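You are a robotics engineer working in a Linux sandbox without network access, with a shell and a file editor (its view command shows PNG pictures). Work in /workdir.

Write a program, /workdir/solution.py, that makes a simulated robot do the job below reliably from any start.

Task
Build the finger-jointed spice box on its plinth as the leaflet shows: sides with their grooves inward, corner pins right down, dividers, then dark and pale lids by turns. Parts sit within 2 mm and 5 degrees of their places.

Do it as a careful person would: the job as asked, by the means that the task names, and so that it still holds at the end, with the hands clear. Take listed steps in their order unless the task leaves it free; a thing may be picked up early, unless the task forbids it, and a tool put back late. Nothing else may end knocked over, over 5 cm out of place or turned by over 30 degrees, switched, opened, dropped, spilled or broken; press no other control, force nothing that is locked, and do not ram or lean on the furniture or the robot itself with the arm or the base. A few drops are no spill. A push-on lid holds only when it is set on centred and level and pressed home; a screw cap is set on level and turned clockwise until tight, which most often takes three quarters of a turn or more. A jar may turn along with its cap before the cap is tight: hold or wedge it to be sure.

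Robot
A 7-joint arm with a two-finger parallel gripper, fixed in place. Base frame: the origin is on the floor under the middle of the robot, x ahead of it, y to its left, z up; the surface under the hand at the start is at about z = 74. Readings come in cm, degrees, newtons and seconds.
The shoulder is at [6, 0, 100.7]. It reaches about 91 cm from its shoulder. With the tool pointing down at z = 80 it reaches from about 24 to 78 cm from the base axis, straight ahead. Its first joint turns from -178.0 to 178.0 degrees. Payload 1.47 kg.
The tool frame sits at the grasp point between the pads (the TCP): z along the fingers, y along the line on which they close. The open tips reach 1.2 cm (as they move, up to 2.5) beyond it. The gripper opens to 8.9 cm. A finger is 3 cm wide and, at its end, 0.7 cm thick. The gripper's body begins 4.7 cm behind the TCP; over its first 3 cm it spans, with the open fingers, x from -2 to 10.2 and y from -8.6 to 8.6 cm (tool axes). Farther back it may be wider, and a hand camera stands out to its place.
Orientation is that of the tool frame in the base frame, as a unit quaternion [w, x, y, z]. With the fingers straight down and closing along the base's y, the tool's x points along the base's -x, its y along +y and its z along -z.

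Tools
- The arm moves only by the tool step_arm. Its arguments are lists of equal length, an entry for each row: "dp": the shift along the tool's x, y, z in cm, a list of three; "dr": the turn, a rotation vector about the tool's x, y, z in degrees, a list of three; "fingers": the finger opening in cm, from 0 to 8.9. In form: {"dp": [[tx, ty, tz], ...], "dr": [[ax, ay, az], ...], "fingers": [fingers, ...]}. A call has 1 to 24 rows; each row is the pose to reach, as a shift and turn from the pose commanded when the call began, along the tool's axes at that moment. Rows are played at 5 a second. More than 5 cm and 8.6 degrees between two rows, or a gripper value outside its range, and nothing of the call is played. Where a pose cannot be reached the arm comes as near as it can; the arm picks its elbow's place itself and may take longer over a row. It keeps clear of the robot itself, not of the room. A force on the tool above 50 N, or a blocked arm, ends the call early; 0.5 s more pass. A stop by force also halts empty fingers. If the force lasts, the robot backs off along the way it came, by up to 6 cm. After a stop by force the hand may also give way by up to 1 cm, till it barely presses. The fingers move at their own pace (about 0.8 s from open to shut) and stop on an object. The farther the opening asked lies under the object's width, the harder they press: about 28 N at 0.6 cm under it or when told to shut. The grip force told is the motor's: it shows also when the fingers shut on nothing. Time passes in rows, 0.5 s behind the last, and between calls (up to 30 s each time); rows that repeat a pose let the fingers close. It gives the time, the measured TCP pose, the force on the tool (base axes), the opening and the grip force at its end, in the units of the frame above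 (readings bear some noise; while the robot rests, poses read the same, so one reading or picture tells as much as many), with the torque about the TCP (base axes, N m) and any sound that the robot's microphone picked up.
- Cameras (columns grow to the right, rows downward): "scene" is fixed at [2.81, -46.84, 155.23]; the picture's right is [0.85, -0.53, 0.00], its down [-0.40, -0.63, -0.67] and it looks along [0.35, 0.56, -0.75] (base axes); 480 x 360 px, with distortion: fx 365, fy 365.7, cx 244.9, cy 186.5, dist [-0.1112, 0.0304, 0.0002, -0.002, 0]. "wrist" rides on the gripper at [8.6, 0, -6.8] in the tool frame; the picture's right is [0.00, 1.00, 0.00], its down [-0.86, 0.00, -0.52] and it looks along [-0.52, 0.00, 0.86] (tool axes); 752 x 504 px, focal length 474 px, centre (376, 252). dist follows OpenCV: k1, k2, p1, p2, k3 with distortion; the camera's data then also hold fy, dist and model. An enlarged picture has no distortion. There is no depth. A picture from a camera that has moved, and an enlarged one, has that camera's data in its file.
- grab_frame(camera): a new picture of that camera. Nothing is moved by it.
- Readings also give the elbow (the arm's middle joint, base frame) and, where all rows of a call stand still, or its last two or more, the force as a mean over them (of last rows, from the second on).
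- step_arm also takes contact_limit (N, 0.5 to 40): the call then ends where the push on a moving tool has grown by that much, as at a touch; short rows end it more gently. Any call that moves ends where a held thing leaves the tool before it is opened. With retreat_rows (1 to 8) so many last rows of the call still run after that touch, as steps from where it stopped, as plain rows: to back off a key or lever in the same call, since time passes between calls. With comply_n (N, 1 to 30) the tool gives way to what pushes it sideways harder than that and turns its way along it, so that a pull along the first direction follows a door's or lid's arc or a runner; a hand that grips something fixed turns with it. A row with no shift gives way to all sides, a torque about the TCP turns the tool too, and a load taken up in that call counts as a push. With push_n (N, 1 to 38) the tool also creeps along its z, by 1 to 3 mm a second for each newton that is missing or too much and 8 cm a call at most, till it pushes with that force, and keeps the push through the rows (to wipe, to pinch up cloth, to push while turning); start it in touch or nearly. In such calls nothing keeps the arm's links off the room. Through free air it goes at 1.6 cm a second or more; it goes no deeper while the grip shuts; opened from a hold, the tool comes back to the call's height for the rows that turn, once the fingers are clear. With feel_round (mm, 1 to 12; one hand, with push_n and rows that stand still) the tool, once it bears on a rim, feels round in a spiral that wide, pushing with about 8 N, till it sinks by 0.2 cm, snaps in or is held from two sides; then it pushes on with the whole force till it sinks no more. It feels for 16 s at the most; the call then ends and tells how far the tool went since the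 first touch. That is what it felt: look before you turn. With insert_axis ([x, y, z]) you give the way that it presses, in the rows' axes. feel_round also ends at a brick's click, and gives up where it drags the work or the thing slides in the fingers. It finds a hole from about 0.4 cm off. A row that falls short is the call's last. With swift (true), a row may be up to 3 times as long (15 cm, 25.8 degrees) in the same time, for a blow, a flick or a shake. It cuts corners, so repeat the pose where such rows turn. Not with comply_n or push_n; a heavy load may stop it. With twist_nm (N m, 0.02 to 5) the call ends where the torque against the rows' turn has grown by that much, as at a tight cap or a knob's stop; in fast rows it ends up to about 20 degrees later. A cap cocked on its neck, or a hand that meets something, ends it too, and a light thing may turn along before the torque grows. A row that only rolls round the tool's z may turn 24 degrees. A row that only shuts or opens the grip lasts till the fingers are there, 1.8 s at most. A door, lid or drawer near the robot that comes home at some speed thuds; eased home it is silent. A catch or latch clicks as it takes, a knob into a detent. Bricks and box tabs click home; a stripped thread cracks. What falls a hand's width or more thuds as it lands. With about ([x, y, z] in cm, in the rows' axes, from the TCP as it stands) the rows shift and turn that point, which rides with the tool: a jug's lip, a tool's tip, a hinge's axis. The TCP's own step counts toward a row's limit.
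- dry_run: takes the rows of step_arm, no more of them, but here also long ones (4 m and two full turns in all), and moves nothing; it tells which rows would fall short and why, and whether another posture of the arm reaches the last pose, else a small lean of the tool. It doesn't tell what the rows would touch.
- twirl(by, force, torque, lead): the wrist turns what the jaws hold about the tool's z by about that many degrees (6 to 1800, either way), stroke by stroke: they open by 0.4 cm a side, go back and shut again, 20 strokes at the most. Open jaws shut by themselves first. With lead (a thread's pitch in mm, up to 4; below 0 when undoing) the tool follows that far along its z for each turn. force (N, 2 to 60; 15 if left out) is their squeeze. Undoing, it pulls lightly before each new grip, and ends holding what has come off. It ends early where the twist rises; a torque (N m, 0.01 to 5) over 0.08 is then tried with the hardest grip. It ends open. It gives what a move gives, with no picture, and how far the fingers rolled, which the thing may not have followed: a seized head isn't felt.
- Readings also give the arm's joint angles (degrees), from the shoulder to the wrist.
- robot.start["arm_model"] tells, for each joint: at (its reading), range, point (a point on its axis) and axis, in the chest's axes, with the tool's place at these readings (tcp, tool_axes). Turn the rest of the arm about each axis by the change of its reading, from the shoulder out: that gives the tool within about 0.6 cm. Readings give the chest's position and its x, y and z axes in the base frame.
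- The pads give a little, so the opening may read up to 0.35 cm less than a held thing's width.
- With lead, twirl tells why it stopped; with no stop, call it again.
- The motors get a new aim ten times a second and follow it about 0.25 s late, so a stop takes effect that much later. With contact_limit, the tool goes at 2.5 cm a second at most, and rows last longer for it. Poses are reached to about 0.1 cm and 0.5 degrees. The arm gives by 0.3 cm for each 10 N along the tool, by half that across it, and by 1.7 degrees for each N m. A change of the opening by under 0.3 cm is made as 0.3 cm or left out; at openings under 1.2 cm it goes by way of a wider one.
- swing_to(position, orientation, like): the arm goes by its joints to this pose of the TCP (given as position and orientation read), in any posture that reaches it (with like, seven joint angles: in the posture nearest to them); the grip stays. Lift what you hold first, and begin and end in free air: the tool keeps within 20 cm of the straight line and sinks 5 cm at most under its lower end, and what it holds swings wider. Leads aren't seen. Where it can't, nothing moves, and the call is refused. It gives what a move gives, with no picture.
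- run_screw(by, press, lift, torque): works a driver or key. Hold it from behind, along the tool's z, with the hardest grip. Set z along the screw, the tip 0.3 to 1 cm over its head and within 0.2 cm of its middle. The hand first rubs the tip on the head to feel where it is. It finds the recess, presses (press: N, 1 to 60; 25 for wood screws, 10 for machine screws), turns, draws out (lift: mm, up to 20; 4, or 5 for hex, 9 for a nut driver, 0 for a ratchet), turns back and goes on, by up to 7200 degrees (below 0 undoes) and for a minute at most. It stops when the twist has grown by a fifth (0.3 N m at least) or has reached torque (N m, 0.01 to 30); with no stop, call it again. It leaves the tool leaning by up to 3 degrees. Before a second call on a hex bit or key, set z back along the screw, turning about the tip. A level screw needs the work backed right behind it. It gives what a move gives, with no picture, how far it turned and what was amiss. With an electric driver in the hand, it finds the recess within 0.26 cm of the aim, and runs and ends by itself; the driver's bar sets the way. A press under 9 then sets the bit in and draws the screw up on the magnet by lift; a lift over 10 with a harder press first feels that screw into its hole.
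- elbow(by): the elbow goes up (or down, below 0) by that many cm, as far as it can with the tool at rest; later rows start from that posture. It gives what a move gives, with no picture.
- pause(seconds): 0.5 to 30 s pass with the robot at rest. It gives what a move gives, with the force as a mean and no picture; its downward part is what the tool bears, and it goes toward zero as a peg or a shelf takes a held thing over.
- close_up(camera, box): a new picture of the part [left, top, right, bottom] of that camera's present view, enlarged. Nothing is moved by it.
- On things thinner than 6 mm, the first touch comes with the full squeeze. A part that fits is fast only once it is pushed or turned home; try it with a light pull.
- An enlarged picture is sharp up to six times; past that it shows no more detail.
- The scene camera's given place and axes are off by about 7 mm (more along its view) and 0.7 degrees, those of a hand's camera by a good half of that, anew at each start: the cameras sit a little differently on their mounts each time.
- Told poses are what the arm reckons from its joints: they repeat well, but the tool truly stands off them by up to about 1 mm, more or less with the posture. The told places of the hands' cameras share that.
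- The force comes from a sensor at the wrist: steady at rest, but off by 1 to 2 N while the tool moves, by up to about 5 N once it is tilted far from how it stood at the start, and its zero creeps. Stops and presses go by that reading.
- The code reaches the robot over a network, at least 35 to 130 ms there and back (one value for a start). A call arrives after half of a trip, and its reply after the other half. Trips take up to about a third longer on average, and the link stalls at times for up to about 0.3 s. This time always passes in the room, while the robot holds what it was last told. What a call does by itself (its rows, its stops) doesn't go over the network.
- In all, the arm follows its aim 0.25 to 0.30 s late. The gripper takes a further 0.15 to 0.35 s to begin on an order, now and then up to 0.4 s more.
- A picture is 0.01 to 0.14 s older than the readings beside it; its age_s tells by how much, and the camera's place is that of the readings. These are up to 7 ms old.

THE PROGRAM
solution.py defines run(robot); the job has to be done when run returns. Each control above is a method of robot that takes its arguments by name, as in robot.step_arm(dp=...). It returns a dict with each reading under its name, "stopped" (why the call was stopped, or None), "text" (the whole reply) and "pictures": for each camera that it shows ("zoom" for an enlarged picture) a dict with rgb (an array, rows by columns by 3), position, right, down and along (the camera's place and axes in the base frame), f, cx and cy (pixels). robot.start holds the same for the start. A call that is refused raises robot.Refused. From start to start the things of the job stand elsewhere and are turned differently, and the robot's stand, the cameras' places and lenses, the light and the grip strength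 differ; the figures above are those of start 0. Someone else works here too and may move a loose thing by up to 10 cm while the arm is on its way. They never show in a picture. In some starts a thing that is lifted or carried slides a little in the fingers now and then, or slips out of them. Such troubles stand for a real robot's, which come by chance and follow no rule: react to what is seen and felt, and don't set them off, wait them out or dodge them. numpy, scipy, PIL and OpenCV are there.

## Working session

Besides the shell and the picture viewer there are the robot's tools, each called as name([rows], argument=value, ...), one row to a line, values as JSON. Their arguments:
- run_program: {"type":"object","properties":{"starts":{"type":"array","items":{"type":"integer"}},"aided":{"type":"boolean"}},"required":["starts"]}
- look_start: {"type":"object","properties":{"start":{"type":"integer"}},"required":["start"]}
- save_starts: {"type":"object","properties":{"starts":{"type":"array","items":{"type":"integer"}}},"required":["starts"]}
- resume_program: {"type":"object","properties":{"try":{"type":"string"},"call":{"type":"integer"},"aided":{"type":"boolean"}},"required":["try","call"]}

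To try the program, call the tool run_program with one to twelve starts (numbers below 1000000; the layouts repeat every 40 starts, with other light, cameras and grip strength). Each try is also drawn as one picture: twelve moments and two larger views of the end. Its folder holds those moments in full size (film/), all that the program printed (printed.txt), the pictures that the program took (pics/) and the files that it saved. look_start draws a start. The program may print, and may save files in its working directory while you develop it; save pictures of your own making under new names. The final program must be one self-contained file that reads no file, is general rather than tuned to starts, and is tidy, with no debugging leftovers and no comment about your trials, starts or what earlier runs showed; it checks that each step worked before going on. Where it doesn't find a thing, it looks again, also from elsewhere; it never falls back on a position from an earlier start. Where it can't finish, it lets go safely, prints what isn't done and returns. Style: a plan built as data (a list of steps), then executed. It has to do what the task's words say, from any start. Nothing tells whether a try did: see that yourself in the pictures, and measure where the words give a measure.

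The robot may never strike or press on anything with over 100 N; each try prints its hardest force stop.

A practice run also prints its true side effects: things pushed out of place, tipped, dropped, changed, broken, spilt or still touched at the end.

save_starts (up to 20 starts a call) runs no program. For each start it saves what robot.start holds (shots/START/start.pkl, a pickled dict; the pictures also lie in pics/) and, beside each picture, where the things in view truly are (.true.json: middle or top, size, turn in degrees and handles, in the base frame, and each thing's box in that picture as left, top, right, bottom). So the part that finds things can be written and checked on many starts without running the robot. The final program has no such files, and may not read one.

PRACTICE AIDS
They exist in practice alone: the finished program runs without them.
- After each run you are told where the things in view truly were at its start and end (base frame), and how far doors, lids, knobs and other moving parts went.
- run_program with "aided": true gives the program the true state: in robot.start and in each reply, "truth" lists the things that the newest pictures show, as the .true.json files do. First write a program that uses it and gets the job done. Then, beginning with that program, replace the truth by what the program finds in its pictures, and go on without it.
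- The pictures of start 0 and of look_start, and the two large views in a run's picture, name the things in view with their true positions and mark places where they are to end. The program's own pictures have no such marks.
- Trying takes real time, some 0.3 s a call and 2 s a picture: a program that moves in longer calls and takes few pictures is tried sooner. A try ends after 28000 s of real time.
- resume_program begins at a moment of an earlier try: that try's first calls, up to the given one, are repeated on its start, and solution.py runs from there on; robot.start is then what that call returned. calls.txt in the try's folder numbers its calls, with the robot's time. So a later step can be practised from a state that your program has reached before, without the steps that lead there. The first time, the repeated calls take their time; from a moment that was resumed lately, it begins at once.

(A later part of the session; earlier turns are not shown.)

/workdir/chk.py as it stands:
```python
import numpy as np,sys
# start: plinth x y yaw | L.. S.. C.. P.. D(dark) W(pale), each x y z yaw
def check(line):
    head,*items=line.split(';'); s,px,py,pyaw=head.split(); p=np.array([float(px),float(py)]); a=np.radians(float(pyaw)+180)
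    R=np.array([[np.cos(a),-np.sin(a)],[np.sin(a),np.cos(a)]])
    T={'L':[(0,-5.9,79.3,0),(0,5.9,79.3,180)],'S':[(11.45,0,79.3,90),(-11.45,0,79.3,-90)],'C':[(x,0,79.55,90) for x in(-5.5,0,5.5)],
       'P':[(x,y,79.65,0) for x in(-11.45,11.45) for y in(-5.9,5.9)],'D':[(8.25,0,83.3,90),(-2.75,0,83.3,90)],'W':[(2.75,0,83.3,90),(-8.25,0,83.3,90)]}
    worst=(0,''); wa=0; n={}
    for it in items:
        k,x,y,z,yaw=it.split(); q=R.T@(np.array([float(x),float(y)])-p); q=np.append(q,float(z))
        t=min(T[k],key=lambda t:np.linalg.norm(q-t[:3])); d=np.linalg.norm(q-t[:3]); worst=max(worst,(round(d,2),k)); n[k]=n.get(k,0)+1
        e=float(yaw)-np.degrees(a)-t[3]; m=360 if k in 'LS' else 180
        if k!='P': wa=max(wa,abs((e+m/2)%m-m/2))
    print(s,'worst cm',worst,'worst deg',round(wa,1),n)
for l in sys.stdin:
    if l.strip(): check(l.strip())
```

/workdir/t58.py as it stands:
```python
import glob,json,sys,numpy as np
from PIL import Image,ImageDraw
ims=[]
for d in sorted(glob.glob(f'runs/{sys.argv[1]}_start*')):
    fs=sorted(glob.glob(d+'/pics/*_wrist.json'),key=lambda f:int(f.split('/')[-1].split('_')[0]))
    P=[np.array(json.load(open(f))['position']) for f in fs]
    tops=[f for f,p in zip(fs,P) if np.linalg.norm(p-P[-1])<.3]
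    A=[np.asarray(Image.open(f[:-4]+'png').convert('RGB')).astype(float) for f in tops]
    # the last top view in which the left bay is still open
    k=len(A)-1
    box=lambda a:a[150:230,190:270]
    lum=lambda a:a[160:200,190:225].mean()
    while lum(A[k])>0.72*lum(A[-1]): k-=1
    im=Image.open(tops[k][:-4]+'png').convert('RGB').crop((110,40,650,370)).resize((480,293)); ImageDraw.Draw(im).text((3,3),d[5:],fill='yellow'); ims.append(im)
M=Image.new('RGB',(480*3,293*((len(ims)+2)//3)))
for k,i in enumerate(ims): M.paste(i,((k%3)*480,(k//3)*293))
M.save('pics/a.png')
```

run_program(starts=[126,127,128,129,130,131,132,133,134,158,162,165])

```text
start 126: the program ran to its end; ended at 1175 s after 655 calls; force stops 0; side effects: none; picture: runs/047_start126/film.png
truly, at the start (base frame, cm): long finger-jointed side middle [40.9, 44.1, 77.4], turned 92.0 degrees; short finger-jointed side middle [29.5, 43.7, 77.4], turned 92.0 degrees; long finger-jointed side middle [46.6, 44.3, 77.4], turned 92.0 degrees; short finger-jointed side middle [35.2, 43.9, 77.4], turned 92.0 degrees; long divider middle [52.1, 44.5, 76.7], turned -88.0 degrees; cross divider middle [27.0, -13.6, 77.1], turned -90.0 degrees; cross divider middle [31.8, -13.6, 77.1], turned -90.0 degrees; cross divider middle [36.6, -13.5, 77.1], turned -90.0 degrees; brass corner pin middle [25.8, -25.6, 78.8], turned -90.0 degrees; brass corner pin middle [30.6, -25.6, 78.8], turned -90.0 degrees; brass corner pin middle [25.8, -30.4, 78.8], turned -90.0 degrees; brass corner pin middle [30.6, -30.4, 78.8], turned -90.0 degrees; walnut bay lid middle [57.6, -18.1, 75.6], turned -124.0 degrees; pine bay lid middle [46.3, -15.8, 75.6], turned -82.0 degrees; walnut bay lid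 middle [40.8, -29.1, 75.6], turned 132.0 degrees; pine bay lid middle [63.1, -32.2, 75.6], turned -137.0 degrees
truly, at the end (base frame, cm): long finger-jointed side middle [47.8, 10.2, 79.3], turned 90.0 degrees; short finger-jointed side middle [41.8, -1.2, 79.3], turned 0.0 degrees; long finger-jointed side middle [35.9, 10.2, 79.3], turned -90.0 degrees; short finger-jointed side middle [41.8, 21.7, 79.3], turned -180.0 degrees; cross divider middle [41.8, 10.2, 79.5], turned 0.0 degrees; cross divider middle [41.8, 15.7, 79.6], turned 0.0 degrees; brass corner pin middle [47.7, 21.7, 79.6], turned -3.0 degrees; brass corner pin middle [47.7, -1.2, 79.6], turned -34.0 degrees; brass corner pin middle [35.9, 21.7, 79.6], turned -2.0 degrees; brass corner pin middle [36.0, -1.3, 79.7], turned -34.0 degrees; walnut bay lid middle [41.8, 7.5, 83.3], turned -180.0 degrees; pine bay lid middle [41.8, 13.0, 83.3], turned 0.0 degrees; walnut bay lid middle [41.8, 18.5, 83.3], turned -179.0 degrees; pine bay lid middle [41.8, 2.0, 83.3], turned 180.0 degrees; walnut plinth middle [41.8, 10.3, 75.8], turned -90.0 degrees; small slotted board middle [31.4, -13.5, 74.9], turned -90.0 degrees
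cross divider 2: stopped in row 5: the held thing left the tool; the commanded pose is now the measured one
pale lid on bay 4: stopped in row 10: the held thing left the tool; the commanded pose is now the measured one
the box is built

start 127: the program ran to its end; ended at 1081 s after 610 calls; force stops 0; side effects: none; picture: runs/047_start127/film.png
truly, at the start (base frame, cm): long finger-jointed side middle [45.6, 38.4, 77.4], turned 91.0 degrees; short finger-jointed side middle [34.2, 38.3, 77.4], turned 91.0 degrees; long finger-jointed side middle [51.3, 38.5, 77.4], turned 91.0 degrees; short finger-jointed side middle [39.9, 38.4, 77.4], turned 91.0 degrees; long divider middle [56.8, 38.5, 76.7], turned -89.0 degrees; cross divider middle [33.5, -17.7, 77.1], turned -92.0 degrees; cross divider middle [38.3, -17.8, 77.1], turned -92.0 degrees; cross divider middle [43.1, -18.0, 77.1], turned -92.0 degrees; brass corner pin middle [30.7, -32.3, 78.8], turned -95.0 degrees; brass corner pin middle [35.5, -32.7, 78.8], turned -95.0 degrees; brass corner pin middle [30.3, -37.1, 78.8], turned -95.0 degrees; brass corner pin middle [35.1, -37.5, 78.8], turned -95.0 degrees; walnut bay lid middle [69.3, -23.2, 75.6], turned 4.0 degrees; pine bay lid middle [57.1, -16.8, 75.6], turned -71.0 degrees; walnut bay lid middle [47.1, -35.4, 75.6], turned -101.0 degrees; pine bay lid middle [57.5, -31.8, 75.6], turned 76.0 degrees
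truly, at the end (base frame, cm): long finger-jointed side middle [52.7, 5.4, 79.3], turned 90.0 degrees; short finger-jointed side middle [46.9, -6.2, 79.3], turned 0.0 degrees; long finger-jointed side middle [40.9, 5.3, 79.3], turned -90.0 degrees; short finger-jointed side middle [46.8, 16.8, 79.3], turned -180.0 degrees; cross divider middle [46.8, 5.3, 79.5], turned 0.0 degrees; cross divider middle [46.8, 10.8, 79.5], turned 0.0 degrees; cross divider middle [46.8, -0.2, 79.5], turned 0.0 degrees; brass corner pin middle [52.7, 16.8, 79.6], turned -3.0 degrees; brass corner pin middle [52.8, -6.1, 79.7], turned -34.0 degrees; brass corner pin middle [40.9, 16.7, 79.6], turned -4.0 degrees; brass corner pin middle [41.0, -6.2, 79.7], turned -34.0 degrees; walnut bay lid middle [46.8, 2.6, 83.3], turned 0.0 degrees; pine bay lid middle [46.8, 8.1, 83.3], turned 0.0 degrees; walnut bay lid middle [46.8, 13.6, 83.3], turned 0.0 degrees; pine bay lid middle [46.8, -2.9, 83.3], turned 179.0 degrees; walnut plinth middle [46.8, 5.3, 75.8], turned -90.0 degrees
cross divider 1: stopped in row 4: the arm was blocked (arm near the robot's body); the commanded pose is now the measured one
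dark lid on bay 1: the dark lid is not where it was seen
the box is built

start 128: the program ran to its end; ended at 1021 s after 578 calls; force stops 0; side effects: none; picture: runs/047_start128/film.png
truly, at the start (base frame, cm): long finger-jointed side middle [45.6, 42.1, 77.4], turned 95.0 degrees; short finger-jointed side middle [34.3, 41.0, 77.4], turned 95.0 degrees; long finger-jointed side middle [51.3, 42.6, 77.4], turned 95.0 degrees; short finger-jointed side middle [39.9, 41.6, 77.4], turned 95.0 degrees; long divider middle [56.8, 43.1, 76.7], turned -85.0 degrees; cross divider middle [32.5, -15.8, 77.1], turned -89.0 degrees; cross divider middle [37.3, -15.7, 77.1], turned -89.0 degrees; cross divider middle [42.1, -15.7, 77.1], turned -89.0 degrees; brass corner pin middle [38.7, -29.9, 78.8], turned -79.0 degrees; walnut bay lid middle [64.3, -12.8, 75.6], turned -122.0 degrees; pine bay lid middle [50.5, -14.5, 75.6], turned -97.0 degrees; walnut bay lid middle [52.8, -29.8, 75.6], turned -76.0 degrees; pine bay lid middle [71.2, -25.9, 75.6], turned -177.0 degrees; walnut plinth middle [46.8, 10.2, 75.8], turned -90.0 degrees; small slotted board middle [37.3, -15.7, 74.9], turned -89.0 degrees
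truly, at the end (base frame, cm): long finger-jointed side middle [52.7, 10.2, 79.3], turned 90.0 degrees; short finger-jointed side middle [46.8, -1.2, 79.3], turned 0.0 degrees; long finger-jointed side middle [40.9, 10.3, 79.3], turned -90.0 degrees; short finger-jointed side middle [46.8, 21.7, 79.3], turned 180.0 degrees; cross divider middle [46.8, 10.3, 79.5], turned 0.0 degrees; cross divider middle [46.8, 15.7, 79.6], turned 0.0 degrees; cross divider middle [46.8, 4.8, 79.6], turned 0.0 degrees; brass corner pin middle [41.0, -1.2, 79.6], turned -52.0 degrees; brass corner pin middle [40.9, 21.7, 79.6], turned -22.0 degrees; brass corner pin middle [52.8, -1.2, 79.6], turned -15.0 degrees; brass corner pin middle [52.7, 21.7, 79.6], turned -22.0 degrees; walnut bay lid middle [46.8, 7.6, 83.3], turned 180.0 degrees; pine bay lid middle [46.8, 13.0, 83.3], turned 0.0 degrees; walnut bay lid middle [46.8, 18.5, 83.3], turned 0.0 degrees; pine bay lid middle [46.9, 2.0, 83.3], turned 180.0 degrees; walnut plinth middle [46.8, 10.3, 75.8], turned -90.0 degrees
the box is built

start 129: the program ran to its end; ended at 951 s after 560 calls; force stops 0; side effects: none; picture: runs/047_start129/film.png
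truly, at the start (base frame, cm): long finger-jointed side middle [51.7, 51.0, 77.4], turned 89.0 degrees; short finger-jointed side middle [40.3, 51.1, 77.4], turned 89.0 degrees; long finger-jointed side middle [57.4, 50.9, 77.4], turned 89.0 degrees; short finger-jointed side middle [46.0, 51.1, 77.4], turned 89.0 degrees; long divider middle [62.9, 50.9, 76.7], turned -91.0 degrees; cross divider middle [38.7, -6.3, 77.1], turned -88.0 degrees; cross divider middle [43.5, -6.2, 77.1], turned -88.0 degrees; cross divider middle [48.3, -6.0, 77.1], turned -88.0 degrees; brass corner pin middle [42.4, -18.6, 78.8], turned -98.0 degrees; brass corner pin middle [47.2, -19.3, 78.8], turned -98.0 degrees; brass corner pin middle [41.7, -23.3, 78.8], turned -98.0 degrees; brass corner pin middle [46.5, -24.0, 78.8], turned -98.0 degrees; walnut bay lid middle [70.1, -6.4, 75.6], turned -100.0 degrees; pine bay lid middle [58.1, -7.6, 75.6], turned -104.0 degrees; walnut bay lid middle [54.3, -21.4, 75.6], turned 84.0 degrees; pine bay lid middle [69.3, -21.5, 75.6], turned 114.0 degrees
truly, at the end (base frame, cm): long finger-jointed side middle [57.7, 20.3, 79.3], turned 90.0 degrees; short finger-jointed side middle [51.8, 8.8, 79.3], turned 0.0 degrees; long finger-jointed side middle [45.9, 20.3, 79.3], turned -90.0 degrees; short finger-jointed side middle [51.8, 31.8, 79.3], turned 180.0 degrees; cross divider middle [51.7, 20.3, 79.6], turned 0.0 degrees; cross divider middle [51.8, 25.8, 79.5], turned 0.0 degrees; cross divider middle [51.7, 14.8, 79.5], turned 0.0 degrees; brass corner pin middle [57.7, 31.8, 79.6], turned -49.0 degrees; brass corner pin middle [57.7, 8.9, 79.6], turned -69.0 degrees; brass corner pin middle [45.9, 8.9, 79.6], turned -69.0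 degrees; brass corner pin middle [45.9, 31.8, 79.7], turned -38.0 degrees; walnut bay lid middle [51.8, 17.6, 83.3], turned -1.0 degrees; pine bay lid middle [51.8, 12.1, 83.3], turned 0.0 degrees; walnut bay lid middle [51.7, 28.6, 83.3], turned -180.0 degrees; pine bay lid middle [51.8, 23.1, 83.3], turned 179.0 degrees; walnut plinth middle [51.8, 20.3, 75.8], turned -90.0 degrees
the box is built

start 130: the program ran to its end; ended at 1180 s after 672 calls; force stops 0; side effects: none; picture: runs/047_start130/film.png
truly, at the start (base frame, cm): long finger-jointed side middle [4.0, 69.0, 77.4], turned 129.0 degrees; short finger-jointed side middle [-4.9, 61.9, 77.4], turned 129.0 degrees; long finger-jointed side middle [8.4, 72.5, 77.4], turned 129.0 degrees; short finger-jointed side middle [-0.5, 65.4, 77.4], turned 129.0 degrees; long divider middle [12.7, 76.0, 76.7], turned -51.0 degrees; cross divider middle [33.4, 18.5, 77.1], turned -49.0 degrees; cross divider middle [37.0, 21.6, 77.1], turned -49.0 degrees; cross divider middle [40.6, 24.8, 77.1], turned -49.0 degrees; brass corner pin middle [43.7, 9.4, 78.8], turned -18.0 degrees; brass corner pin middle [45.2, 14.0, 78.8], turned -18.0 degrees; brass corner pin middle [48.3, 7.9, 78.8], turned -18.0 degrees; brass corner pin middle [49.8, 12.5, 78.8], turned -18.0 degrees; walnut bay lid middle [53.8, 46.7, 75.6], turned -149.0 degrees; pine bay lid middle [49.2, 31.9, 75.6], turned 140.0 degrees; walnut bay lid middle [56.7, 16.8, 75.6], turned -39.0 degrees; pine bay lid middle [69.2, 38.0, 75.6], turned -49.0 degrees
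truly, at the end (base frame, cm): long finger-jointed side middle [30.0, 51.7, 79.3], turned 135.0 degrees; short finger-jointed side middle [33.9, 39.4, 79.3], turned 45.0 degrees; long finger-jointed side middle [21.6, 43.2, 79.3], turned -45.0 degrees; short finger-jointed side middle [17.7, 55.5, 79.3], turned -135.0 degrees; cross divider middle [25.8, 47.4, 79.5], turned 45.0 degrees; cross divider middle [21.8, 51.3, 79.5], turned 45.0 degrees; brass corner pin middle [38.1, 43.5, 79.7], turned 33.0 degrees; brass corner pin middle [13.5, 51.3, 79.7], turned 20.0 degrees; brass corner pin middle [21.9, 59.7, 79.7], turned 59.0 degrees; brass corner pin middle [29.7, 35.2, 79.7], turned -12.0 degrees; walnut bay lid middle [27.7, 45.5, 83.3], turned -134.0 degrees; pine bay lid middle [23.8, 49.4, 83.3], turned -135.0 degrees; walnut bay lid middle [20.0, 53.4, 83.3], turned 45.0 degrees; pine bay lid middle [31.6, 41.6, 83.3], turned 45.0 degrees; walnut plinth middle [25.8, 47.4, 75.8], turned -45.0 degrees; small slotted board middle [36.9, 21.6, 74.9], turned -48.0 degrees
dark lid on bay 1: the dark lid is not where it was seen
pale lid on bay 4: stopped in row 5: the held thing left the tool; the commanded pose is now the measured one
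the box is built

start 131: the program ran to its end; ended at 1495 s after 778 calls; force stops 0; side effects: none; picture: runs/047_start131/film.png
truly, at the start (base frame, cm): long finger-jointed side middle [43.8, 62.9, 77.4], turned 87.0 degrees; short finger-jointed side middle [32.4, 63.5, 77.4], turned 87.0 degrees; long finger-jointed side middle [49.5, 62.6, 77.4], turned 87.0 degrees; short finger-jointed side middle [38.1, 63.2, 77.4], turned 87.0 degrees; long divider middle [55.0, 62.3, 76.7], turned -93.0 degrees; cross divider middle [31.6, 3.8, 77.1], turned -96.0 degrees; cross divider middle [36.4, 3.3, 77.1], turned -96.0 degrees; cross divider middle [41.2, 2.8, 77.1], turned -96.0 degrees; brass corner pin middle [39.1, -10.0, 78.8], turned -95.0 degrees; brass corner pin middle [43.9, -10.4, 78.8], turned -95.0 degrees; brass corner pin middle [38.7, -14.8, 78.8], turned -95.0 degrees; brass corner pin middle [43.5, -15.2, 78.8], turned -95.0 degrees; walnut bay lid middle [70.2, 2.8, 75.6], turned 179.0 degrees; pine bay lid middle [52.2, 5.9, 75.6], turned -105.0 degrees; walnut bay lid middle [55.9, -5.2, 75.6], turned -172.0 degrees; pine bay lid middle [72.8, -16.4, 75.6], turned 22.0 degrees
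truly, at the end (base frame, cm): long finger-jointed side middle [52.7, 30.4, 79.3], turned 90.0 degrees; short finger-jointed side middle [46.8, 41.8, 79.3], turned -180.0 degrees; long finger-jointed side middle [40.9, 30.4, 79.3], turned -90.0 degrees; short finger-jointed side middle [46.8, 18.8, 79.3], turned 0.0 degrees; cross divider middle [46.8, 30.3, 79.5], turned 180.0 degrees; cross divider middle [46.8, 35.9, 79.6], turned -180.0 degrees; cross divider middle [46.7, 24.9, 79.6], turned -180.0 degrees; brass corner pin middle [40.9, 18.9, 79.6], turned -34.0 degrees; brass corner pin middle [52.7, 18.9, 79.7], turned -34.0 degrees; brass corner pin middle [40.9, 41.8, 79.7], turned -11.0 degrees; brass corner pin middle [52.7, 41.8, 79.7], turned -34.0 degrees; walnut bay lid middle [46.9, 27.6, 83.3], turned -180.0 degrees; pine bay lid middle [46.8, 33.1, 83.3], turned 0.0 degrees; walnut bay lid middle [46.8, 38.6, 83.3], turned 180.0 degrees; pine bay lid middle [46.9, 22.0, 83.3], turned 0.0 degrees; walnut plinth middle [46.8, 30.3, 75.8], turned -90.0 degrees
the box is built

start 132: the program ran to its end; ended at 1103 s after 622 calls; force stops 0; side effects: none; picture: runs/047_start132/film.png
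truly, at the start (base frame, cm): long finger-jointed side middle [11.1, 64.4, 77.4], turned 134.0 degrees; short finger-jointed side middle [2.9, 56.5, 77.4], turned 134.0 degrees; long finger-jointed side middle [15.2, 68.4, 77.4], turned 134.0 degrees; short finger-jointed side middle [7.0, 60.4, 77.4], turned 134.0 degrees; long divider middle [19.2, 72.2, 76.7], turned -46.0 degrees; cross divider middle [38.7, 14.0, 77.1], turned -55.0 degrees; cross divider middle [42.6, 16.8, 77.1], turned -55.0 degrees; cross divider middle [46.6, 19.5, 77.1], turned -55.0 degrees; brass corner pin middle [53.8, 4.7, 78.8], turned -58.0 degrees; brass corner pin middle [52.2, -1.9, 78.8], turned -58.0 degrees; brass corner pin middle [56.3, 0.6, 78.8], turned -58.0 degrees; walnut bay lid middle [63.8, 31.9, 75.6], turned -147.0 degrees; pine bay lid middle [52.5, 27.6, 75.6], turned -36.0 degrees; walnut bay lid middle [61.4, 13.9, 75.6], turned 132.0 degrees; pine bay lid middle [79.2, 31.5, 75.6], turned 125.0 degrees; slotted board middle [11.0, 64.2, 74.9], turned -46.0 degrees
truly, at the end (base frame, cm): long finger-jointed side middle [37.1, 44.6, 79.3], turned 135.0 degrees; short finger-jointed side middle [41.1, 32.2, 79.3], turned 45.0 degrees; long finger-jointed side middle [28.8, 36.2, 79.3], turned -45.0 degrees; short finger-jointed side middle [24.8, 48.5, 79.3], turned -135.0 degrees; cross divider middle [32.9, 40.4, 79.6], turned 45.0 degrees; cross divider middle [36.8, 36.4, 79.6], turned 45.0 degrees; brass corner pin middle [36.9, 28.1, 79.7], turned -11.0 degrees; brass corner pin middle [45.2, 36.4, 79.6], turned -11.0 degrees; brass corner pin middle [29.0, 52.6, 79.6], turned 18.0 degrees; brass corner pin middle [20.7, 44.3, 79.6], turned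 18.0 degrees; walnut bay lid middle [27.1, 46.1, 83.3], turned -135.0 degrees; pine bay lid middle [30.9, 42.3, 83.3], turned 45.0 degrees; walnut bay lid middle [34.8, 38.4, 83.3], turned -135.0 degrees; pine bay lid middle [38.8, 34.4, 83.3], turned -135.0 degrees; walnut plinth middle [32.9, 40.3, 75.8], turned -45.0 degrees; small slotted board middle [42.6, 16.7, 74.9], turned -54.0 degrees
pale lid on bay 2: the pale lid is not where it was seen
the box is built

start 133: the program ran to its end; ended at 1137 s after 629 calls; force stops 0; side effects: none; picture: runs/047_start133/film.png
truly, at the start (base frame, cm): long finger-jointed side middle [10.3, 69.3, 77.4], turned 136.0 degrees; short finger-jointed side middle [2.3, 61.2, 77.4], turned 136.0 degrees; long finger-jointed side middle [14.3, 73.4, 77.4], turned 136.0 degrees; short finger-jointed side middle [6.3, 65.2, 77.4], turned 136.0 degrees; long divider middle [18.1, 77.3, 76.7], turned -44.0 degrees; cross divider middle [42.4, 18.1, 77.1], turned -45.0 degrees; cross divider middle [45.8, 21.5, 77.1], turned -45.0 degrees; cross divider middle [49.2, 24.9, 77.1], turned -45.0 degrees; brass corner pin middle [49.5, 9.3, 78.8], turned -52.0 degrees; brass corner pin middle [53.3, 12.3, 78.8], turned -52.0 degrees; brass corner pin middle [52.5, 5.5, 78.8], turned -52.0 degrees; brass corner pin middle [56.2, 8.5, 78.8], turned -52.0 degrees; walnut bay lid middle [62.5, 45.8, 75.6], turned -22.0 degrees; pine bay lid middle [55.3, 37.9, 75.6], turned -47.0 degrees; walnut bay lid middle [64.6, 19.5, 75.6], turned 131.0 degrees; pine bay lid middle [68.9, 30.6, 75.6], turned 126.0 degrees
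truly, at the end (base frame, cm): long finger-jointed side middle [37.1, 51.7, 79.3], turned 135.0 degrees; short finger-jointed side middle [41.0, 39.4, 79.3], turned 45.0 degrees; long finger-jointed side middle [28.7, 43.3, 79.3], turned -45.0 degrees; short finger-jointed side middle [24.8, 55.6, 79.3], turned -135.0 degrees; cross divider middle [32.9, 47.5, 79.5], turned 45.0 degrees; cross divider middle [36.7, 43.6, 79.5], turned 45.0 degrees; brass corner pin middle [36.8, 35.2, 79.6], turned -10.0 degrees; brass corner pin middle [45.2, 43.6, 79.7], turned -9.0 degrees; brass corner pin middle [20.6, 51.4, 79.7], turned 21.0 degrees; brass corner pin middle [29.0, 59.7, 79.7], turned 21.0 degrees; walnut bay lid middle [34.9, 45.6, 83.3], turned 45.0 degrees; pine bay lid middle [30.9, 49.5, 83.3], turned 45.0 degrees; walnut bay lid middle [27.1, 53.3, 83.3], turned -136.0 degrees; pine bay lid middle [38.8, 41.6, 83.3], turned -135.0 degrees; walnut plinth middle [32.9, 47.4, 75.8], turned -45.0 degrees; small slotted board middle [45.7, 21.5, 74.9], turned -45.0 degrees
pale lid on bay 4: the pale lid is not where it was seen
the box is built

start 134: the program ran to its end; ended at 1200 s after 716 calls; force stops 0; side effects: none; picture: runs/047_start134/film.png
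truly, at the start (base frame, cm): long finger-jointed side middle [45.3, 47.7, 77.4], turned 88.0 degrees; short finger-jointed side middle [33.9, 48.1, 77.4], turned 88.0 degrees; long finger-jointed side middle [51.0, 47.5, 77.4], turned 88.0 degrees; short finger-jointed side middle [39.6, 47.9, 77.4], turned 88.0 degrees; long divider middle [56.5, 47.3, 76.7], turned -92.0 degrees; cross divider middle [30.0, -8.7, 77.1], turned -87.0 degrees; cross divider middle [34.8, -8.4, 77.1], turned -87.0 degrees; cross divider middle [39.6, -8.1, 77.1], turned -87.0 degrees; brass corner pin middle [35.3, -21.2, 78.8], turned -92.0 degrees; brass corner pin middle [40.1, -21.3, 78.8], turned -92.0 degrees; brass corner pin middle [35.2, -26.0, 78.8], turned -92.0 degrees; brass corner pin middle [40.0, -26.1, 78.8], turned -92.0 degrees; walnut bay lid middle [67.4, -12.0, 75.6], turned 164.0 degrees; pine bay lid middle [50.7, -9.6, 75.6], turned -86.0 degrees; walnut bay lid middle [49.4, -25.1, 75.6], turned -75.0 degrees; pine bay lid middle [71.8, -26.3, 75.6], turned -2.0 degrees
truly, at the end (base frame, cm): long finger-jointed side middle [52.7, 15.3, 79.3], turned 90.0 degrees; short finger-jointed side middle [46.7, 26.8, 79.3], turned -180.0 degrees; long finger-jointed side middle [40.8, 15.3, 79.3], turned -90.0 degrees; short finger-jointed side middle [46.8, 3.8, 79.3], turned 0.0 degrees; cross divider middle [46.8, 15.4, 79.5], turned 0.0 degrees; cross divider middle [46.8, 9.9, 79.5], turned 0.0 degrees; brass corner pin middle [52.6, 26.8, 79.7], turned -34.0 degrees; brass corner pin middle [40.8, 26.8, 79.7], turned -34.0 degrees; brass corner pin middle [52.7, 3.9, 79.7], turned -57.0 degrees; brass corner pin middle [40.9, 3.8, 79.7], turned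 -56.0 degrees; walnut bay lid middle [46.8, 12.6, 83.3], turned -179.0 degrees; pine bay lid middle [46.8, 18.2, 83.3], turned 0.0 degrees; walnut bay lid middle [46.7, 23.6, 83.3], turned 0.0 degrees; pine bay lid middle [46.8, 7.1, 83.3], turned 0.0 degrees; walnut plinth middle [46.8, 15.2, 75.8], turned -90.0 degrees; small slotted board middle [34.7, -8.4, 74.9], turned -86.0 degrees
left short side: the left short side stands off its place
pale lid on bay 2: the pale lid is not where it was seen
the box is built

start 158: the program ran to its end; ended at 1223 s after 711 calls; force stops 0; side effects: none; picture: runs/047_start158/film.png
truly, at the start (base frame, cm): long finger-jointed side middle [11.6, 64.1, 77.4], turned 127.0 degrees; short finger-jointed side middle [2.5, 57.1, 77.4], turned 127.0 degrees; long finger-jointed side middle [16.1, 67.5, 77.4], turned 127.0 degrees; short finger-jointed side middle [7.0, 60.6, 77.4], turned 127.0 degrees; long divider middle [20.5, 70.9, 76.7], turned -53.0 degrees; cross divider middle [40.1, 16.9, 77.1], turned -53.0 degrees; cross divider middle [44.0, 19.8, 77.1], turned -53.0 degrees; cross divider middle [47.9, 22.6, 77.1], turned -53.0 degrees; brass corner pin middle [50.7, 8.0, 78.8], turned -58.0 degrees; brass corner pin middle [54.7, 10.6, 78.8], turned -58.0 degrees; brass corner pin middle [53.2, 3.9, 78.8], turned -58.0 degrees; brass corner pin middle [57.3, 6.5, 78.8], turned -58.0 degrees; walnut bay lid middle [62.6, 35.1, 75.6], turned -38.0 degrees; pine bay lid middle [56.7, 28.8, 75.6], turned -35.0 degrees; walnut bay lid middle [68.9, 18.4, 75.6], turned 136.0 degrees; pine bay lid middle [75.5, 44.1, 75.6], turned 110.0 degrees
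truly, at the end (base frame, cm): long finger-jointed side middle [40.6, 48.1, 79.3], turned 135.0 degrees; short finger-jointed side middle [44.6, 35.8, 79.3], turned 45.0 degrees; long finger-jointed side middle [32.2, 39.7, 79.3], turned -45.0 degrees; short finger-jointed side middle [28.3, 52.0, 79.3], turned -135.0 degrees; cross divider middle [36.4, 43.9, 79.6], turned 45.0 degrees; cross divider middle [32.5, 47.8, 79.5], turned 45.0 degrees; cross divider middle [40.3, 40.0, 79.5], turned 45.0 degrees; brass corner pin middle [40.4, 31.7, 79.6], turned -11.0 degrees; brass corner pin middle [48.7, 40.0, 79.7], turned -12.0 degrees; brass corner pin middle [24.1, 47.9, 79.7], turned 18.0 degrees; brass corner pin middle [32.4, 56.2, 79.7], turned 16.0 degrees; walnut bay lid middle [38.3, 42.0, 83.3], turned 45.0 degrees; pine bay lid middle [34.5, 45.9, 83.3], turned 45.0 degrees; walnut bay lid middle [30.6, 49.8, 83.3], turned -135.0 degrees; pine bay lid middle [42.3, 38.2, 83.3], turned -135.0 degrees; walnut plinth middle [36.5, 43.9, 75.8], turned -45.0 degrees
pale lid on bay 4: a pose was out of reach
pale lid on bay 4: a pose was out of reach
the box is built

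start 162: the program ran to its end; ended at 1017 s after 578 calls; force stops 0; side effects: none; picture: runs/047_start162/film.png
truly, at the start (base frame, cm): long finger-jointed side middle [2.2, 68.4, 77.4], turned 141.0 degrees; short finger-jointed side middle [-5.0, 59.5, 77.4], turned 141.0 degrees; long finger-jointed side middle [5.8, 72.8, 77.4], turned 141.0 degrees; short finger-jointed side middle [-1.4, 64.0, 77.4], turned 141.0 degrees; long divider middle [9.2, 77.1, 76.7], turned -39.0 degrees; cross divider middle [31.8, 21.4, 77.1], turned -60.0 degrees; cross divider middle [36.0, 23.8, 77.1], turned -60.0 degrees; cross divider middle [40.2, 26.2, 77.1], turned -60.0 degrees; brass corner pin middle [46.9, 15.1, 78.8], turned -51.0 degrees; brass corner pin middle [50.6, 18.1, 78.8], turned -51.0 degrees; brass corner pin middle [49.9, 11.3, 78.8], turned -51.0 degrees; brass corner pin middle [53.6, 14.3, 78.8], turned -51.0 degrees; walnut bay lid middle [52.5, 38.0, 75.6], turned -52.0 degrees; pine bay lid middle [44.7, 34.1, 75.6], turned -38.0 degrees; walnut bay lid middle [58.5, 25.7, 75.6], turned -45.0 degrees; pine bay lid middle [67.0, 36.5, 75.6], turned 144.0 degrees
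truly, at the end (base frame, cm): long finger-jointed side middle [30.0, 51.7, 79.3], turned 135.0 degrees; short finger-jointed side middle [33.9, 39.3, 79.3], turned 45.0 degrees; long finger-jointed side middle [21.6, 43.3, 79.3], turned -45.0 degrees; short finger-jointed side middle [17.7, 55.6, 79.3], turned -135.0 degrees; cross divider middle [25.8, 47.4, 79.5], turned -135.0 degrees; cross divider middle [29.7, 43.5, 79.5], turned 45.0 degrees; brass corner pin middle [21.9, 59.7, 79.6], turned -4.0 degrees; brass corner pin middle [13.5, 51.4, 79.7], turned -5.0 degrees; brass corner pin middle [38.1, 43.5, 79.6], turned -9.0 degrees; brass corner pin middle [29.7, 35.2, 79.7], turned -34.0 degrees; walnut bay lid middle [27.8, 45.5, 83.3], turned 44.0 degrees; pine bay lid middle [23.8, 49.4, 83.3], turned 45.0 degrees; walnut bay lid middle [20.0, 53.3, 83.3], turned 45.0 degrees; pine bay lid middle [31.6, 41.5, 83.3], turned -135.0 degrees; walnut plinth middle [25.8, 47.4, 75.8], turned -45.0 degrees; small slotted board middle [35.8, 23.6, 74.9], turned -60.0 degrees
the box is built

start 165: the program ran to its end; ended at 1014 s after 603 calls; force stops 0; side effects: none; picture: runs/047_start165/film.png
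truly, at the start (base frame, cm): long finger-jointed side middle [3.8, 70.8, 77.4], turned 128.0 degrees; short finger-jointed side middle [-5.2, 63.8, 77.4], turned 128.0 degrees; long finger-jointed side middle [8.3, 74.3, 77.4], turned 128.0 degrees; short finger-jointed side middle [-0.7, 67.3, 77.4], turned 128.0 degrees; long divider middle [12.7, 77.6, 76.7], turned -52.0 degrees; cross divider middle [38.0, 22.3, 77.1], turned -35.0 degrees; cross divider middle [40.8, 26.2, 77.1], turned -35.0 degrees; cross divider middle [43.5, 30.2, 77.1], turned -35.0 degrees; brass corner pin middle [42.5, 11.5, 78.8], turned -44.0 degrees; brass corner pin middle [45.8, 15.0, 78.8], turned -44.0 degrees; brass corner pin middle [46.0, 8.2, 78.8], turned -44.0 degrees; brass corner pin middle [49.3, 11.6, 78.8], turned -44.0 degrees; walnut bay lid middle [55.6, 48.6, 75.6], turned -62.0 degrees; pine bay lid middle [50.3, 37.6, 75.6], turned 124.0 degrees; walnut bay lid middle [64.3, 30.4, 75.6], turned -40.0 degrees; pine bay lid middle [73.5, 45.0, 75.6], turned 157.0 degrees
truly, at the end (base frame, cm): long finger-jointed side middle [33.6, 55.2, 79.3], turned 135.0 degrees; short finger-jointed side middle [37.5, 42.9, 79.3], turned 45.0 degrees; long finger-jointed side middle [25.2, 46.8, 79.3], turned -45.0 degrees; short finger-jointed side middle [21.3, 59.1, 79.3], turned -135.0 degrees; cross divider middle [29.4, 51.0, 79.6], turned 45.0 degrees; cross divider middle [33.3, 47.1, 79.5], turned 45.0 degrees; brass corner pin middle [33.4, 38.7, 79.7], turned -33.0 degrees; brass corner pin middle [17.1, 54.9, 79.6], turned -2.0 degrees; brass corner pin middle [25.5, 63.3, 79.7], turned 32.0 degrees; brass corner pin middle [41.7, 47.1, 79.7], turned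 -33.0 degrees; walnut bay lid middle [31.3, 49.0, 83.3], turned 46.0 degrees; pine bay lid middle [27.5, 53.0, 83.3], turned -135.0 degrees; walnut bay lid middle [23.5, 56.9, 83.3], turned 45.0 degrees; pine bay lid middle [35.3, 45.1, 83.3], turned -135.0 degrees; walnut plinth middle [29.4, 50.9, 75.8], turned -45.0 degrees; small slotted board middle [40.7, 26.2, 74.9], turned -35.0 degrees
pale lid on bay 2: the pale lid is not where it was seen
the box is built
```

```bash
cd /workdir; cp solution_v7.py solution_final_backup.py; cp -r src src_v7; python3 chk.py <<'EOF'
126 41.8 10.3 -90;L 47.8 10.2 79.3 90;S 41.8 -1.2 79.3 0;L 35.9 10.2 79.3 -90;S 41.8 21.7 79.3 -180;C 41.8 10.2 79.5 0;C 41.8 15.7 79.6 0;P 47.7 21.7 79.6 0;P 47.7 -1.2 79.6 0;P 35.9 21.7 79.6 0;P 36.0 -1.3 79.7 0;D 41.8 7.5 83.3 -180;W 41.8 13.0 83.3 0;D 41.8 18.5 83.3 -179;W 41.8 2.0 83.3 180
127 46.8 5.3 -90;L 52.7 5.4 79.3 90;S 46.9 -6.2 79.3 0;L 40.9 5.3 79.3 -90;S 46.8 16.8 79.3 -180;C 46.8 5.3 79.5 0;C 46.8 10.8 79.5 0;C 46.8 -0.2 79.5 0;P 52.7 16.8 79.6 0;P 52.8 -6.1 79.7 0;P 40.9 16.7 79.6 0;P 41.0 -6.2 79.7 0;D 46.8 2.6 83.3 0;W 46.8 8.1 83.3 0;D 46.8 13.6 83.3 0;W 46.8 -2.9 83.3 179
128 46.8 10.3 -90;L 52.7 10.2 79.3 90;S 46.8 -1.2 79.3 0;L 40.9 10.3 79.3 -90;S 46.8 21.7 79.3 180;C 46.8 10.3 79.5 0;C 46.8 15.7 79.6 0;C 46.8 4.8 79.6 0;P 41.0 -1.2 79.6 0;P 40.9 21.7 79.6 0;P 52.8 -1.2 79.6 0;P 52.7 21.7 79.6 0;D 46.8 7.6 83.3 180;W 46.8 13.0 83.3 0;D 46.8 18.5 83.3 0;W 46.9 2.0 83.3 180
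129 51.8 20.3 -90;L 57.7 20.3 79.3 90;S 51.8 8.8 79.3 0;L 45.9 20.3 79.3 -90;S 51.8 31.8 79.3 180;C 51.7 20.3 79.6 0;C 51.8 25.8 79.5 0;C 51.7 14.8 79.5 0;P 57.7 31.8 79.6 0;P 57.7 8.9 79.6 0;P 45.9 8.9 79.6 0;P 45.9 31.8 79.7 0;D 51.8 17.6 83.3 -1;W 51.8 12.1 83.3 0;D 51.7 28.6 83.3 -180;W 51.8 23.1 83.3 179
130 25.8 47.4 -45;L 30.0 51.7 79.3 135;S 33.9 39.4 79.3 45;L 21.6 43.2 79.3 -45;S 17.7 55.5 79.3 -135;C 25.8 47.4 79.5 45;C 21.8 51.3 79.5 45;P 38.1 43.5 79.7 0;P 13.5 51.3 79.7 0;P 21.9 59.7 79.7 0;P 29.7 35.2 79.7 0;D 27.7 45.5 83.3 -134;W 23.8 49.4 83.3 -135;D 20.0 53.4 83.3 45;W 31.6 41.6 83.3 45
131 46.8 30.3 -90;L 52.7 30.4 79.3 90;S 46.8 41.8 79.3 -180;L 40.9 30.4 79.3 -90;S 46.8 18.8 79.3 0;C 46.8 30.3 79.5 180;C 46.8 35.9 79.6 -180;C 46.7 24.9 79.6 -180;P 40.9 18.9 79.6 0;P 52.7 18.9 79.7 0;P 40.9 41.8 79.7 0;P 52.7 41.8 79.7 0;D 46.9 27.6 83.3 -180;W 46.8 33.1 83.3 0;D 46.8 38.6 83.3 180;W 46.9 22.0 83.3 0
132 32.9 40.3 -45;L 37.1 44.6 79.3 135;S 41.1 32.2 79.3 45;L 28.8 36.2 79.3 -45;S 24.8 48.5 79.3 -135;C 32.9 40.4 79.6 45;C 36.8 36.4 79.6 45;P 36.9 28.1 79.7 0;P 45.2 36.4 79.6 0;P 29.0 52.6 79.6 0;P 20.7 44.3 79.6 0;D 27.1 46.1 83.3 -135;W 30.9 42.3 83.3 45;D 34.8 38.4 83.3 -135;W 38.8 34.4 83.3 -135
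133 32.9 47.4 -45;L 37.1 51.7 79.3 135;S 41.0 39.4 79.3 45;L 28.7 43.3 79.3 -45;S 24.8 55.6 79.3 -135;C 32.9 47.5 79.5 45;C 36.7 43.6 79.5 45;P 36.8 35.2 79.6 0;P 45.2 43.6 79.7 0;P 20.6 51.4 79.7 0;P 29.0 59.7 79.7 0;D 34.9 45.6 83.3 45;W 30.9 49.5 83.3 45;D 27.1 53.3 83.3 -136;W 38.8 41.6 83.3 -135
134 46.8 15.2 -90;L 52.7 15.3 79.3 90;S 46.7 26.8 79.3 -180;L 40.8 15.3 79.3 -90;S 46.8 3.8 79.3 0;C 46.8 15.4 79.5 0;C 46.8 9.9 79.5 0;P 52.6 26.8 79.7 0;P 40.8 26.8 79.7 0;P 52.7 3.9 79.7 0;P 40.9 3.8 79.7 0;D 46.8 12.6 83.3 -179;W 46.8 18.2 83.3 0;D 46.7 23.6 83.3 0;W 46.8 7.1 83.3 0
158 36.5 43.9 -45;L 40.6 48.1 79.3 135;S 44.6 35.8 79.3 45;L 32.2 39.7 79.3 -45;S 28.3 52.0 79.3 -135;C 36.4 43.9 79.6 45;C 32.5 47.8 79.5 45;C 40.3 40.0 79.5 45;P 40.4 31.7 79.6 0;P 48.7 40.0 79.7 0;P 24.1 47.9 79.7 0;P 32.4 56.2 79.7 0;D 38.3 42.0 83.3 45;W 34.5 45.9 83.3 45;D 30.6 49.8 83.3 -135;W 42.3 38.2 83.3 -135
162 25.8 47.4 -45;L 30.0 51.7 79.3 135;S 33.9 39.3 79.3 45;L 21.6 43.3 79.3 -45;S 17.7 55.6 79.3 -135;C 25.8 47.4 79.5 -135;C 29.7 43.5 79.5 45;P 21.9 59.7 79.6 0;P 13.5 51.4 79.7 0;P 38.1 43.5 79.6 0;P 29.7 35.2 79.7 0;D 27.8 45.5 83.3 44;W 23.8 49.4 83.3 45;D 20.0 53.3 83.3 45;W 31.6 41.5 83.3 -135
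165 29.4 50.9 -45;L 33.6 55.2 79.3 135;S 37.5 42.9 79.3 45;L 25.2 46.8 79.3 -45;S 21.3 59.1 79.3 -135;C 29.4 51.0 79.6 45;C 33.3 47.1 79.5 45;P 33.4 38.7 79.7 0;P 17.1 54.9 79.6 0;P 25.5 63.3 79.7 0;P 41.7 47.1 79.7 0;D 31.3 49.0 83.3 46;W 27.5 53.0 83.3 -135;D 23.5 56.9 83.3 45;W 35.3 45.1 83.3 -135
EOF
python3 t58.py 047; grep -n pause runs/047_start127/calls.txt | tr '\n' ';'; echo; awk 'NR>=355 && NR<=425 {printf "%s:%s:%s ", $1,$2,substr($4,1,5)} END{print ""}' runs/047_start127/calls.txt; sed -n 232,262p runs/035_start65/log.txt | cut -c1-180
```

```text
126 worst cm (np.float64(0.19), 'P') worst deg 1.0 {'L': 2, 'S': 2, 'C': 2, 'P': 4, 'D': 2, 'W': 2}
127 worst cm (np.float64(0.12), 'P') worst deg 1.0 {'L': 2, 'S': 2, 'C': 3, 'P': 4, 'D': 2, 'W': 2}
128 worst cm (np.float64(0.12), 'P') worst deg 0 {'L': 2, 'S': 2, 'C': 3, 'P': 4, 'D': 2, 'W': 2}
129 worst cm (np.float64(0.11), 'D') worst deg 1.0 {'L': 2, 'S': 2, 'C': 3, 'P': 4, 'D': 2, 'W': 2}
130 worst cm (np.float64(0.17), 'D') worst deg 1.0 {'L': 2, 'S': 2, 'C': 2, 'P': 4, 'D': 2, 'W': 2}
131 worst cm (np.float64(0.15), 'C') worst deg 0 {'L': 2, 'S': 2, 'C': 3, 'P': 4, 'D': 2, 'W': 2}
132 worst cm (np.float64(0.13), 'L') worst deg 0 {'L': 2, 'S': 2, 'C': 2, 'P': 4, 'D': 2, 'W': 2}
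133 worst cm (np.float64(0.17), 'W') worst deg 1.0 {'L': 2, 'S': 2, 'C': 2, 'P': 4, 'D': 2, 'W': 2}
134 worst cm (np.float64(0.25), 'W') worst deg 1.0 {'L': 2, 'S': 2, 'C': 2, 'P': 4, 'D': 2, 'W': 2}
158 worst cm (np.float64(0.19), 'P') worst deg 0 {'L': 2, 'S': 2, 'C': 3, 'P': 4, 'D': 2, 'W': 2}
162 worst cm (np.float64(0.13), 'L') worst deg 1.0 {'L': 2, 'S': 2, 'C': 2, 'P': 4, 'D': 2, 'W': 2}
165 worst cm (np.float64(0.18), 'D') worst deg 1.0 {'L': 2, 'S': 2, 'C': 2, 'P': 4, 'D': 2, 'W': 2}
57:57 96.4 s pause;88:88 148.4 s pause;120:120 204.4 s pause;151:151 255.8 s pause;191:191 326.5 s pause;221:221 382.7 s pause;251:251 438.5 s pause;281:281 490.4 s pause;311:311 548.0 s pause;347:347 615.5 s pause;375:375 661.0 s pause;382:382 678.1 s pause;419:419 738.6 s pause;456:456 801.3 s pause;458:458 803.6 s pause;494:494 872.5 s pause;524:524 928.2 s pause;554:554 985.4 s pause;584:584 1040.8 s pause;
355:627.1:step_ 356:627.3:grab_ 357:629.1:step_ 358:630.3:step_ 359:631.5:step_ 360:632.8:step_ 361:634.0:step_ 362:635.2:step_ 363:636.4:step_ 364:637.7:step_ 365:640.5:step_ 366:641.3:step_ 367:642.6:step_ 368:644.2:step_ 369:645.6:step_ 370:646.9:step_ 371:652.3:step_ 372:655.0:step_ 373:657.0:step_ 374:658.9:step_ 375:661.0:pause 376:670.6:step_ 377:672.0:swing 378:673.2:step_ 379:673.3:grab_ 380:674.6:step_ 381:677.0:step_ 382:678.1:pause 383:678.2:grab_ 384:679.5:step_ 385:681.8:step_ 386:683.0:step_ 387:683.1:grab_ 388:685.0:step_ 389:688.5:step_ 390:689.7:step_ 391:689.8:grab_ 392:691.6:step_ 393:692.9:step_ 394:694.1:step_ 395:695.3:step_ 396:696.6:step_ 397:697.8:step_ 398:699.0:step_ 399:700.2:step_ 400:703.1:step_ 401:703.9:step_ 402:705.1:step_ 403:706.8:step_ 404:708.2:step_ 405:709.4:step_ 406:714.9:step_ 407:717.5:step_ 408:719.5:step_ 409:721.3:step_ 410:723.1:swing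 411:724.4:step_ 412:724.5:grab_ 413:730.8:step_ 414:732.4:swing 415:733.7:step_ 416:733.8:grab_ 417:735.1:step_ 418:737.5:step_ 419:738.6:pause 420:738.7:grab_ 421:740.0:step_ 422:742.4:step_ 423:743.9:step_ 424:744.0:grab_ 425:745.8:step_ 
  STOP stopped in row 16: the force on the tool [0.  0.4 0.8] 0.0
  pressed 2.5 True -0.013 0.011 [0.  0.4 0.8]
  swing [32.0, -50.7, -22.4, 164.8, -39.9, 38.3, 39.0] None [0.01 0.02 0.03]
  inspect [ 0.03 -0.03]0.9 [0.03 0.04]1.0 [0.07 0.02]0.9 [-0.03 -0.  ]0.9
      [v057]
== cross divider 1 550.0
  (state 9)
choice 0.3 True [ 32.83 -18.52  74.29] [-0.  -0.  87.6] grasp [0.   0.   5.68] [  0. 180.   0.] 0.5 goal [-0.   0.   0.5] [ 0. -0. 90.]
  swing [-69.9, -33.7, 41.7, 155.2, 27.0, 54.3, 42.4] None [ 0.04 -0.03  0.03]
  sight 1.0 [ 0.04 -0.02 -0.02] [-0.    0.01  0.13]
      [v058]
  sight 0.96 [ 0.01 -0.03 -0.  ] [-0.26  0.   -0.16]
      [v059]
  gripped 0.48 20.9 [-0.2  0.4  0.2]
      [v060]
  lined up [ 0.04 -0.03  0.  ] [-0.03 -0.03  0.  ]
  box [-0.01  0.02] -0.038
      [v061]
  lowered (0, 0, 0) 1.866 [-0.2  0.5 -0.2] [-0.04, -0.03, 0.02] aim-tool [-0.   -0.   -0.02]
  STOP stopped in row 10: the force on the tool [-0.2  0.4  0.4] 0.0
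  pressed 2.5 True -0.001 0.011 [-0.2  0.4  0.4]
  STOP stopped in row 4: the arm was blocked (a [ 0.6  0.6 -0.3] 8.88
TROUBLE stopped in row 4: the arm was blocked (arm near the robot's body); the commanded pose is now the measured one
== cross divider 2 609.9
  (state 10)
choice 0.4 True [ 37.62 -18.75  74.27] [-0.  -0.  87.6] grasp [0.   0.   5.68] [  0. 180.   0.] 0.5 goal [ 5.5 -0.   0.5] [ 0. -0. 90.]
  swing [-35.4, -16.5, 10.5, 148.5, 4.0, 47.8, 64.2] None [-0.06  0.   -0.04]
  sight 1.0 [ 0.04 -0.    0.03] [0.   0.01 0.21]
      [v062]
  sight 0.99 [-0.03 -0.    0.04] [-0.13  0.02 -0.15]
      [v063]
```

View /workdir/pics/a.png

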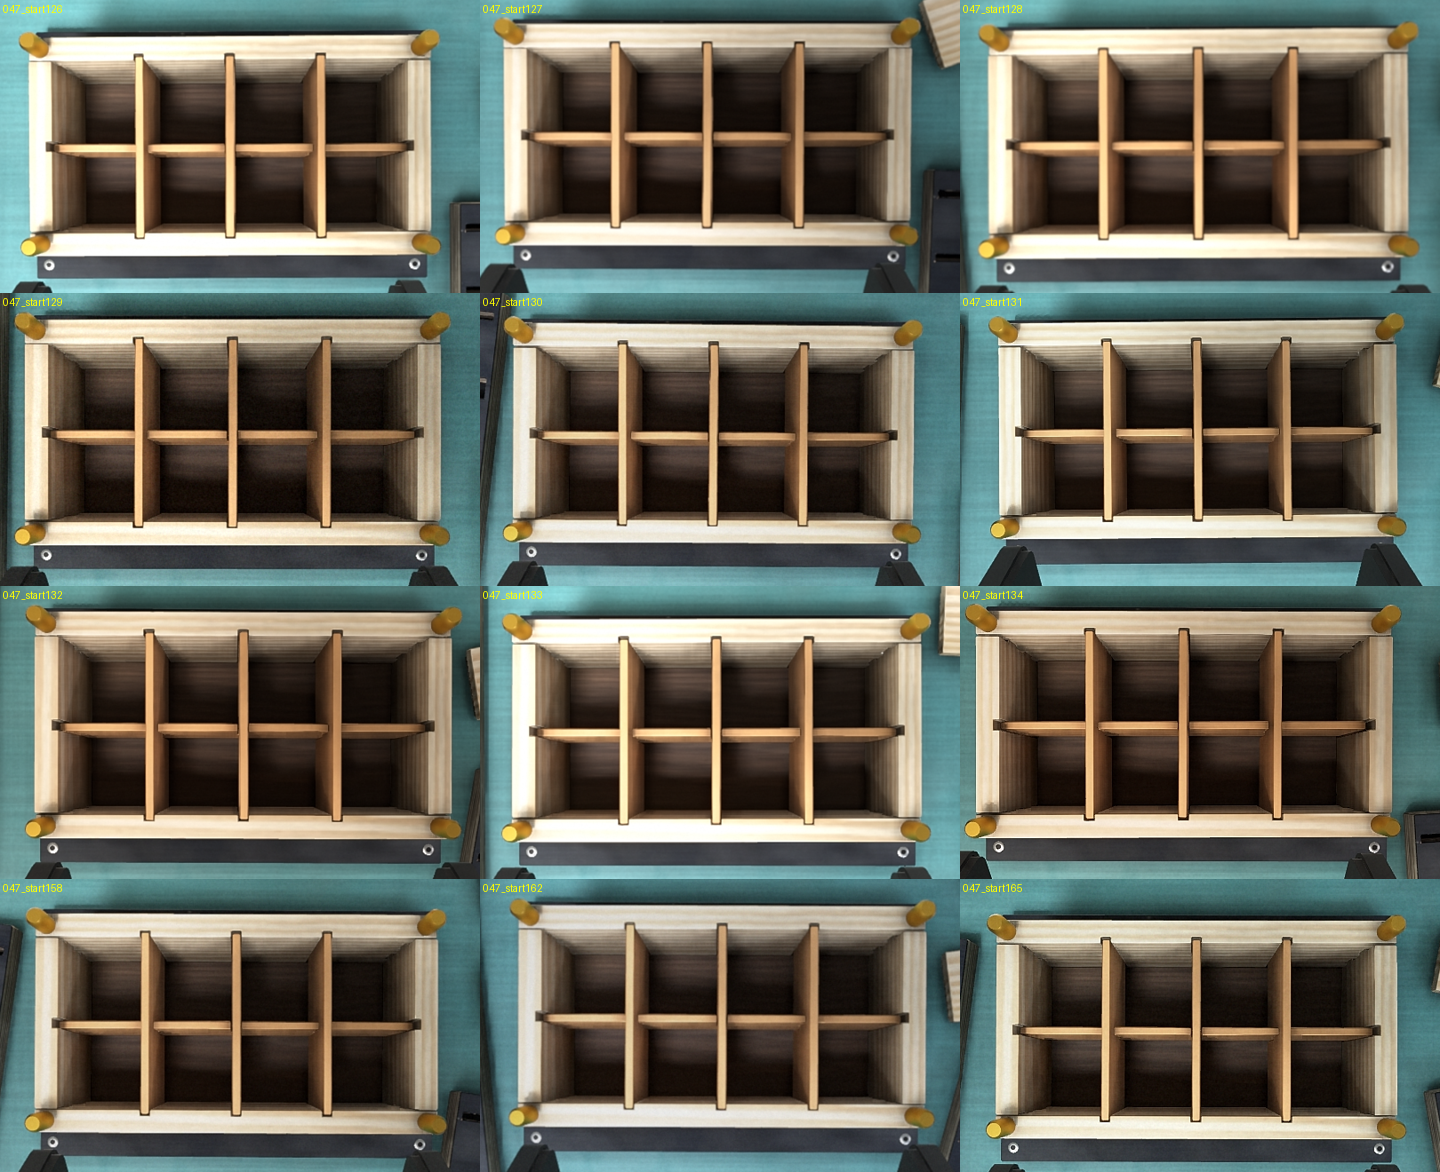

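```bash
cd /workdir; cat > t63.py <<'EOF'
import glob,json,sys,numpy as np
from PIL import Image
d='runs/047_start134'
fs=sorted(glob.glob(d+'/pics/*_wrist.png'),key=lambda f:int(f.split('/')[-1].split('_')[0]))
Image.open(fs[-1]).convert('RGB').crop((110,40,650,370)).resize((1620,990),Image.LANCZOS).save('pics/b.png'); print(fs[-1], open(fs[-1][:-3]+'json').read())
EOF
python3 t63.py
cat > solution.py <<'EOF'
def run(robot):
    print(robot.start["text"][:900])
    print(robot.pause(seconds=0.5)["text"][:600])
EOF
```

```text
runs/047_start134/pics/774_wrist.png {"position": [44.1, 15.36, 107.2], "right": [-0.0094, -1.0, -0.0012], "down": [-1.0, 0.0094, 0.0049], "along": [-0.0049, 0.0012, -1.0], "f": 473.6, "cx": 376.0, "cy": 252.0, "age_s": 0.029}
```

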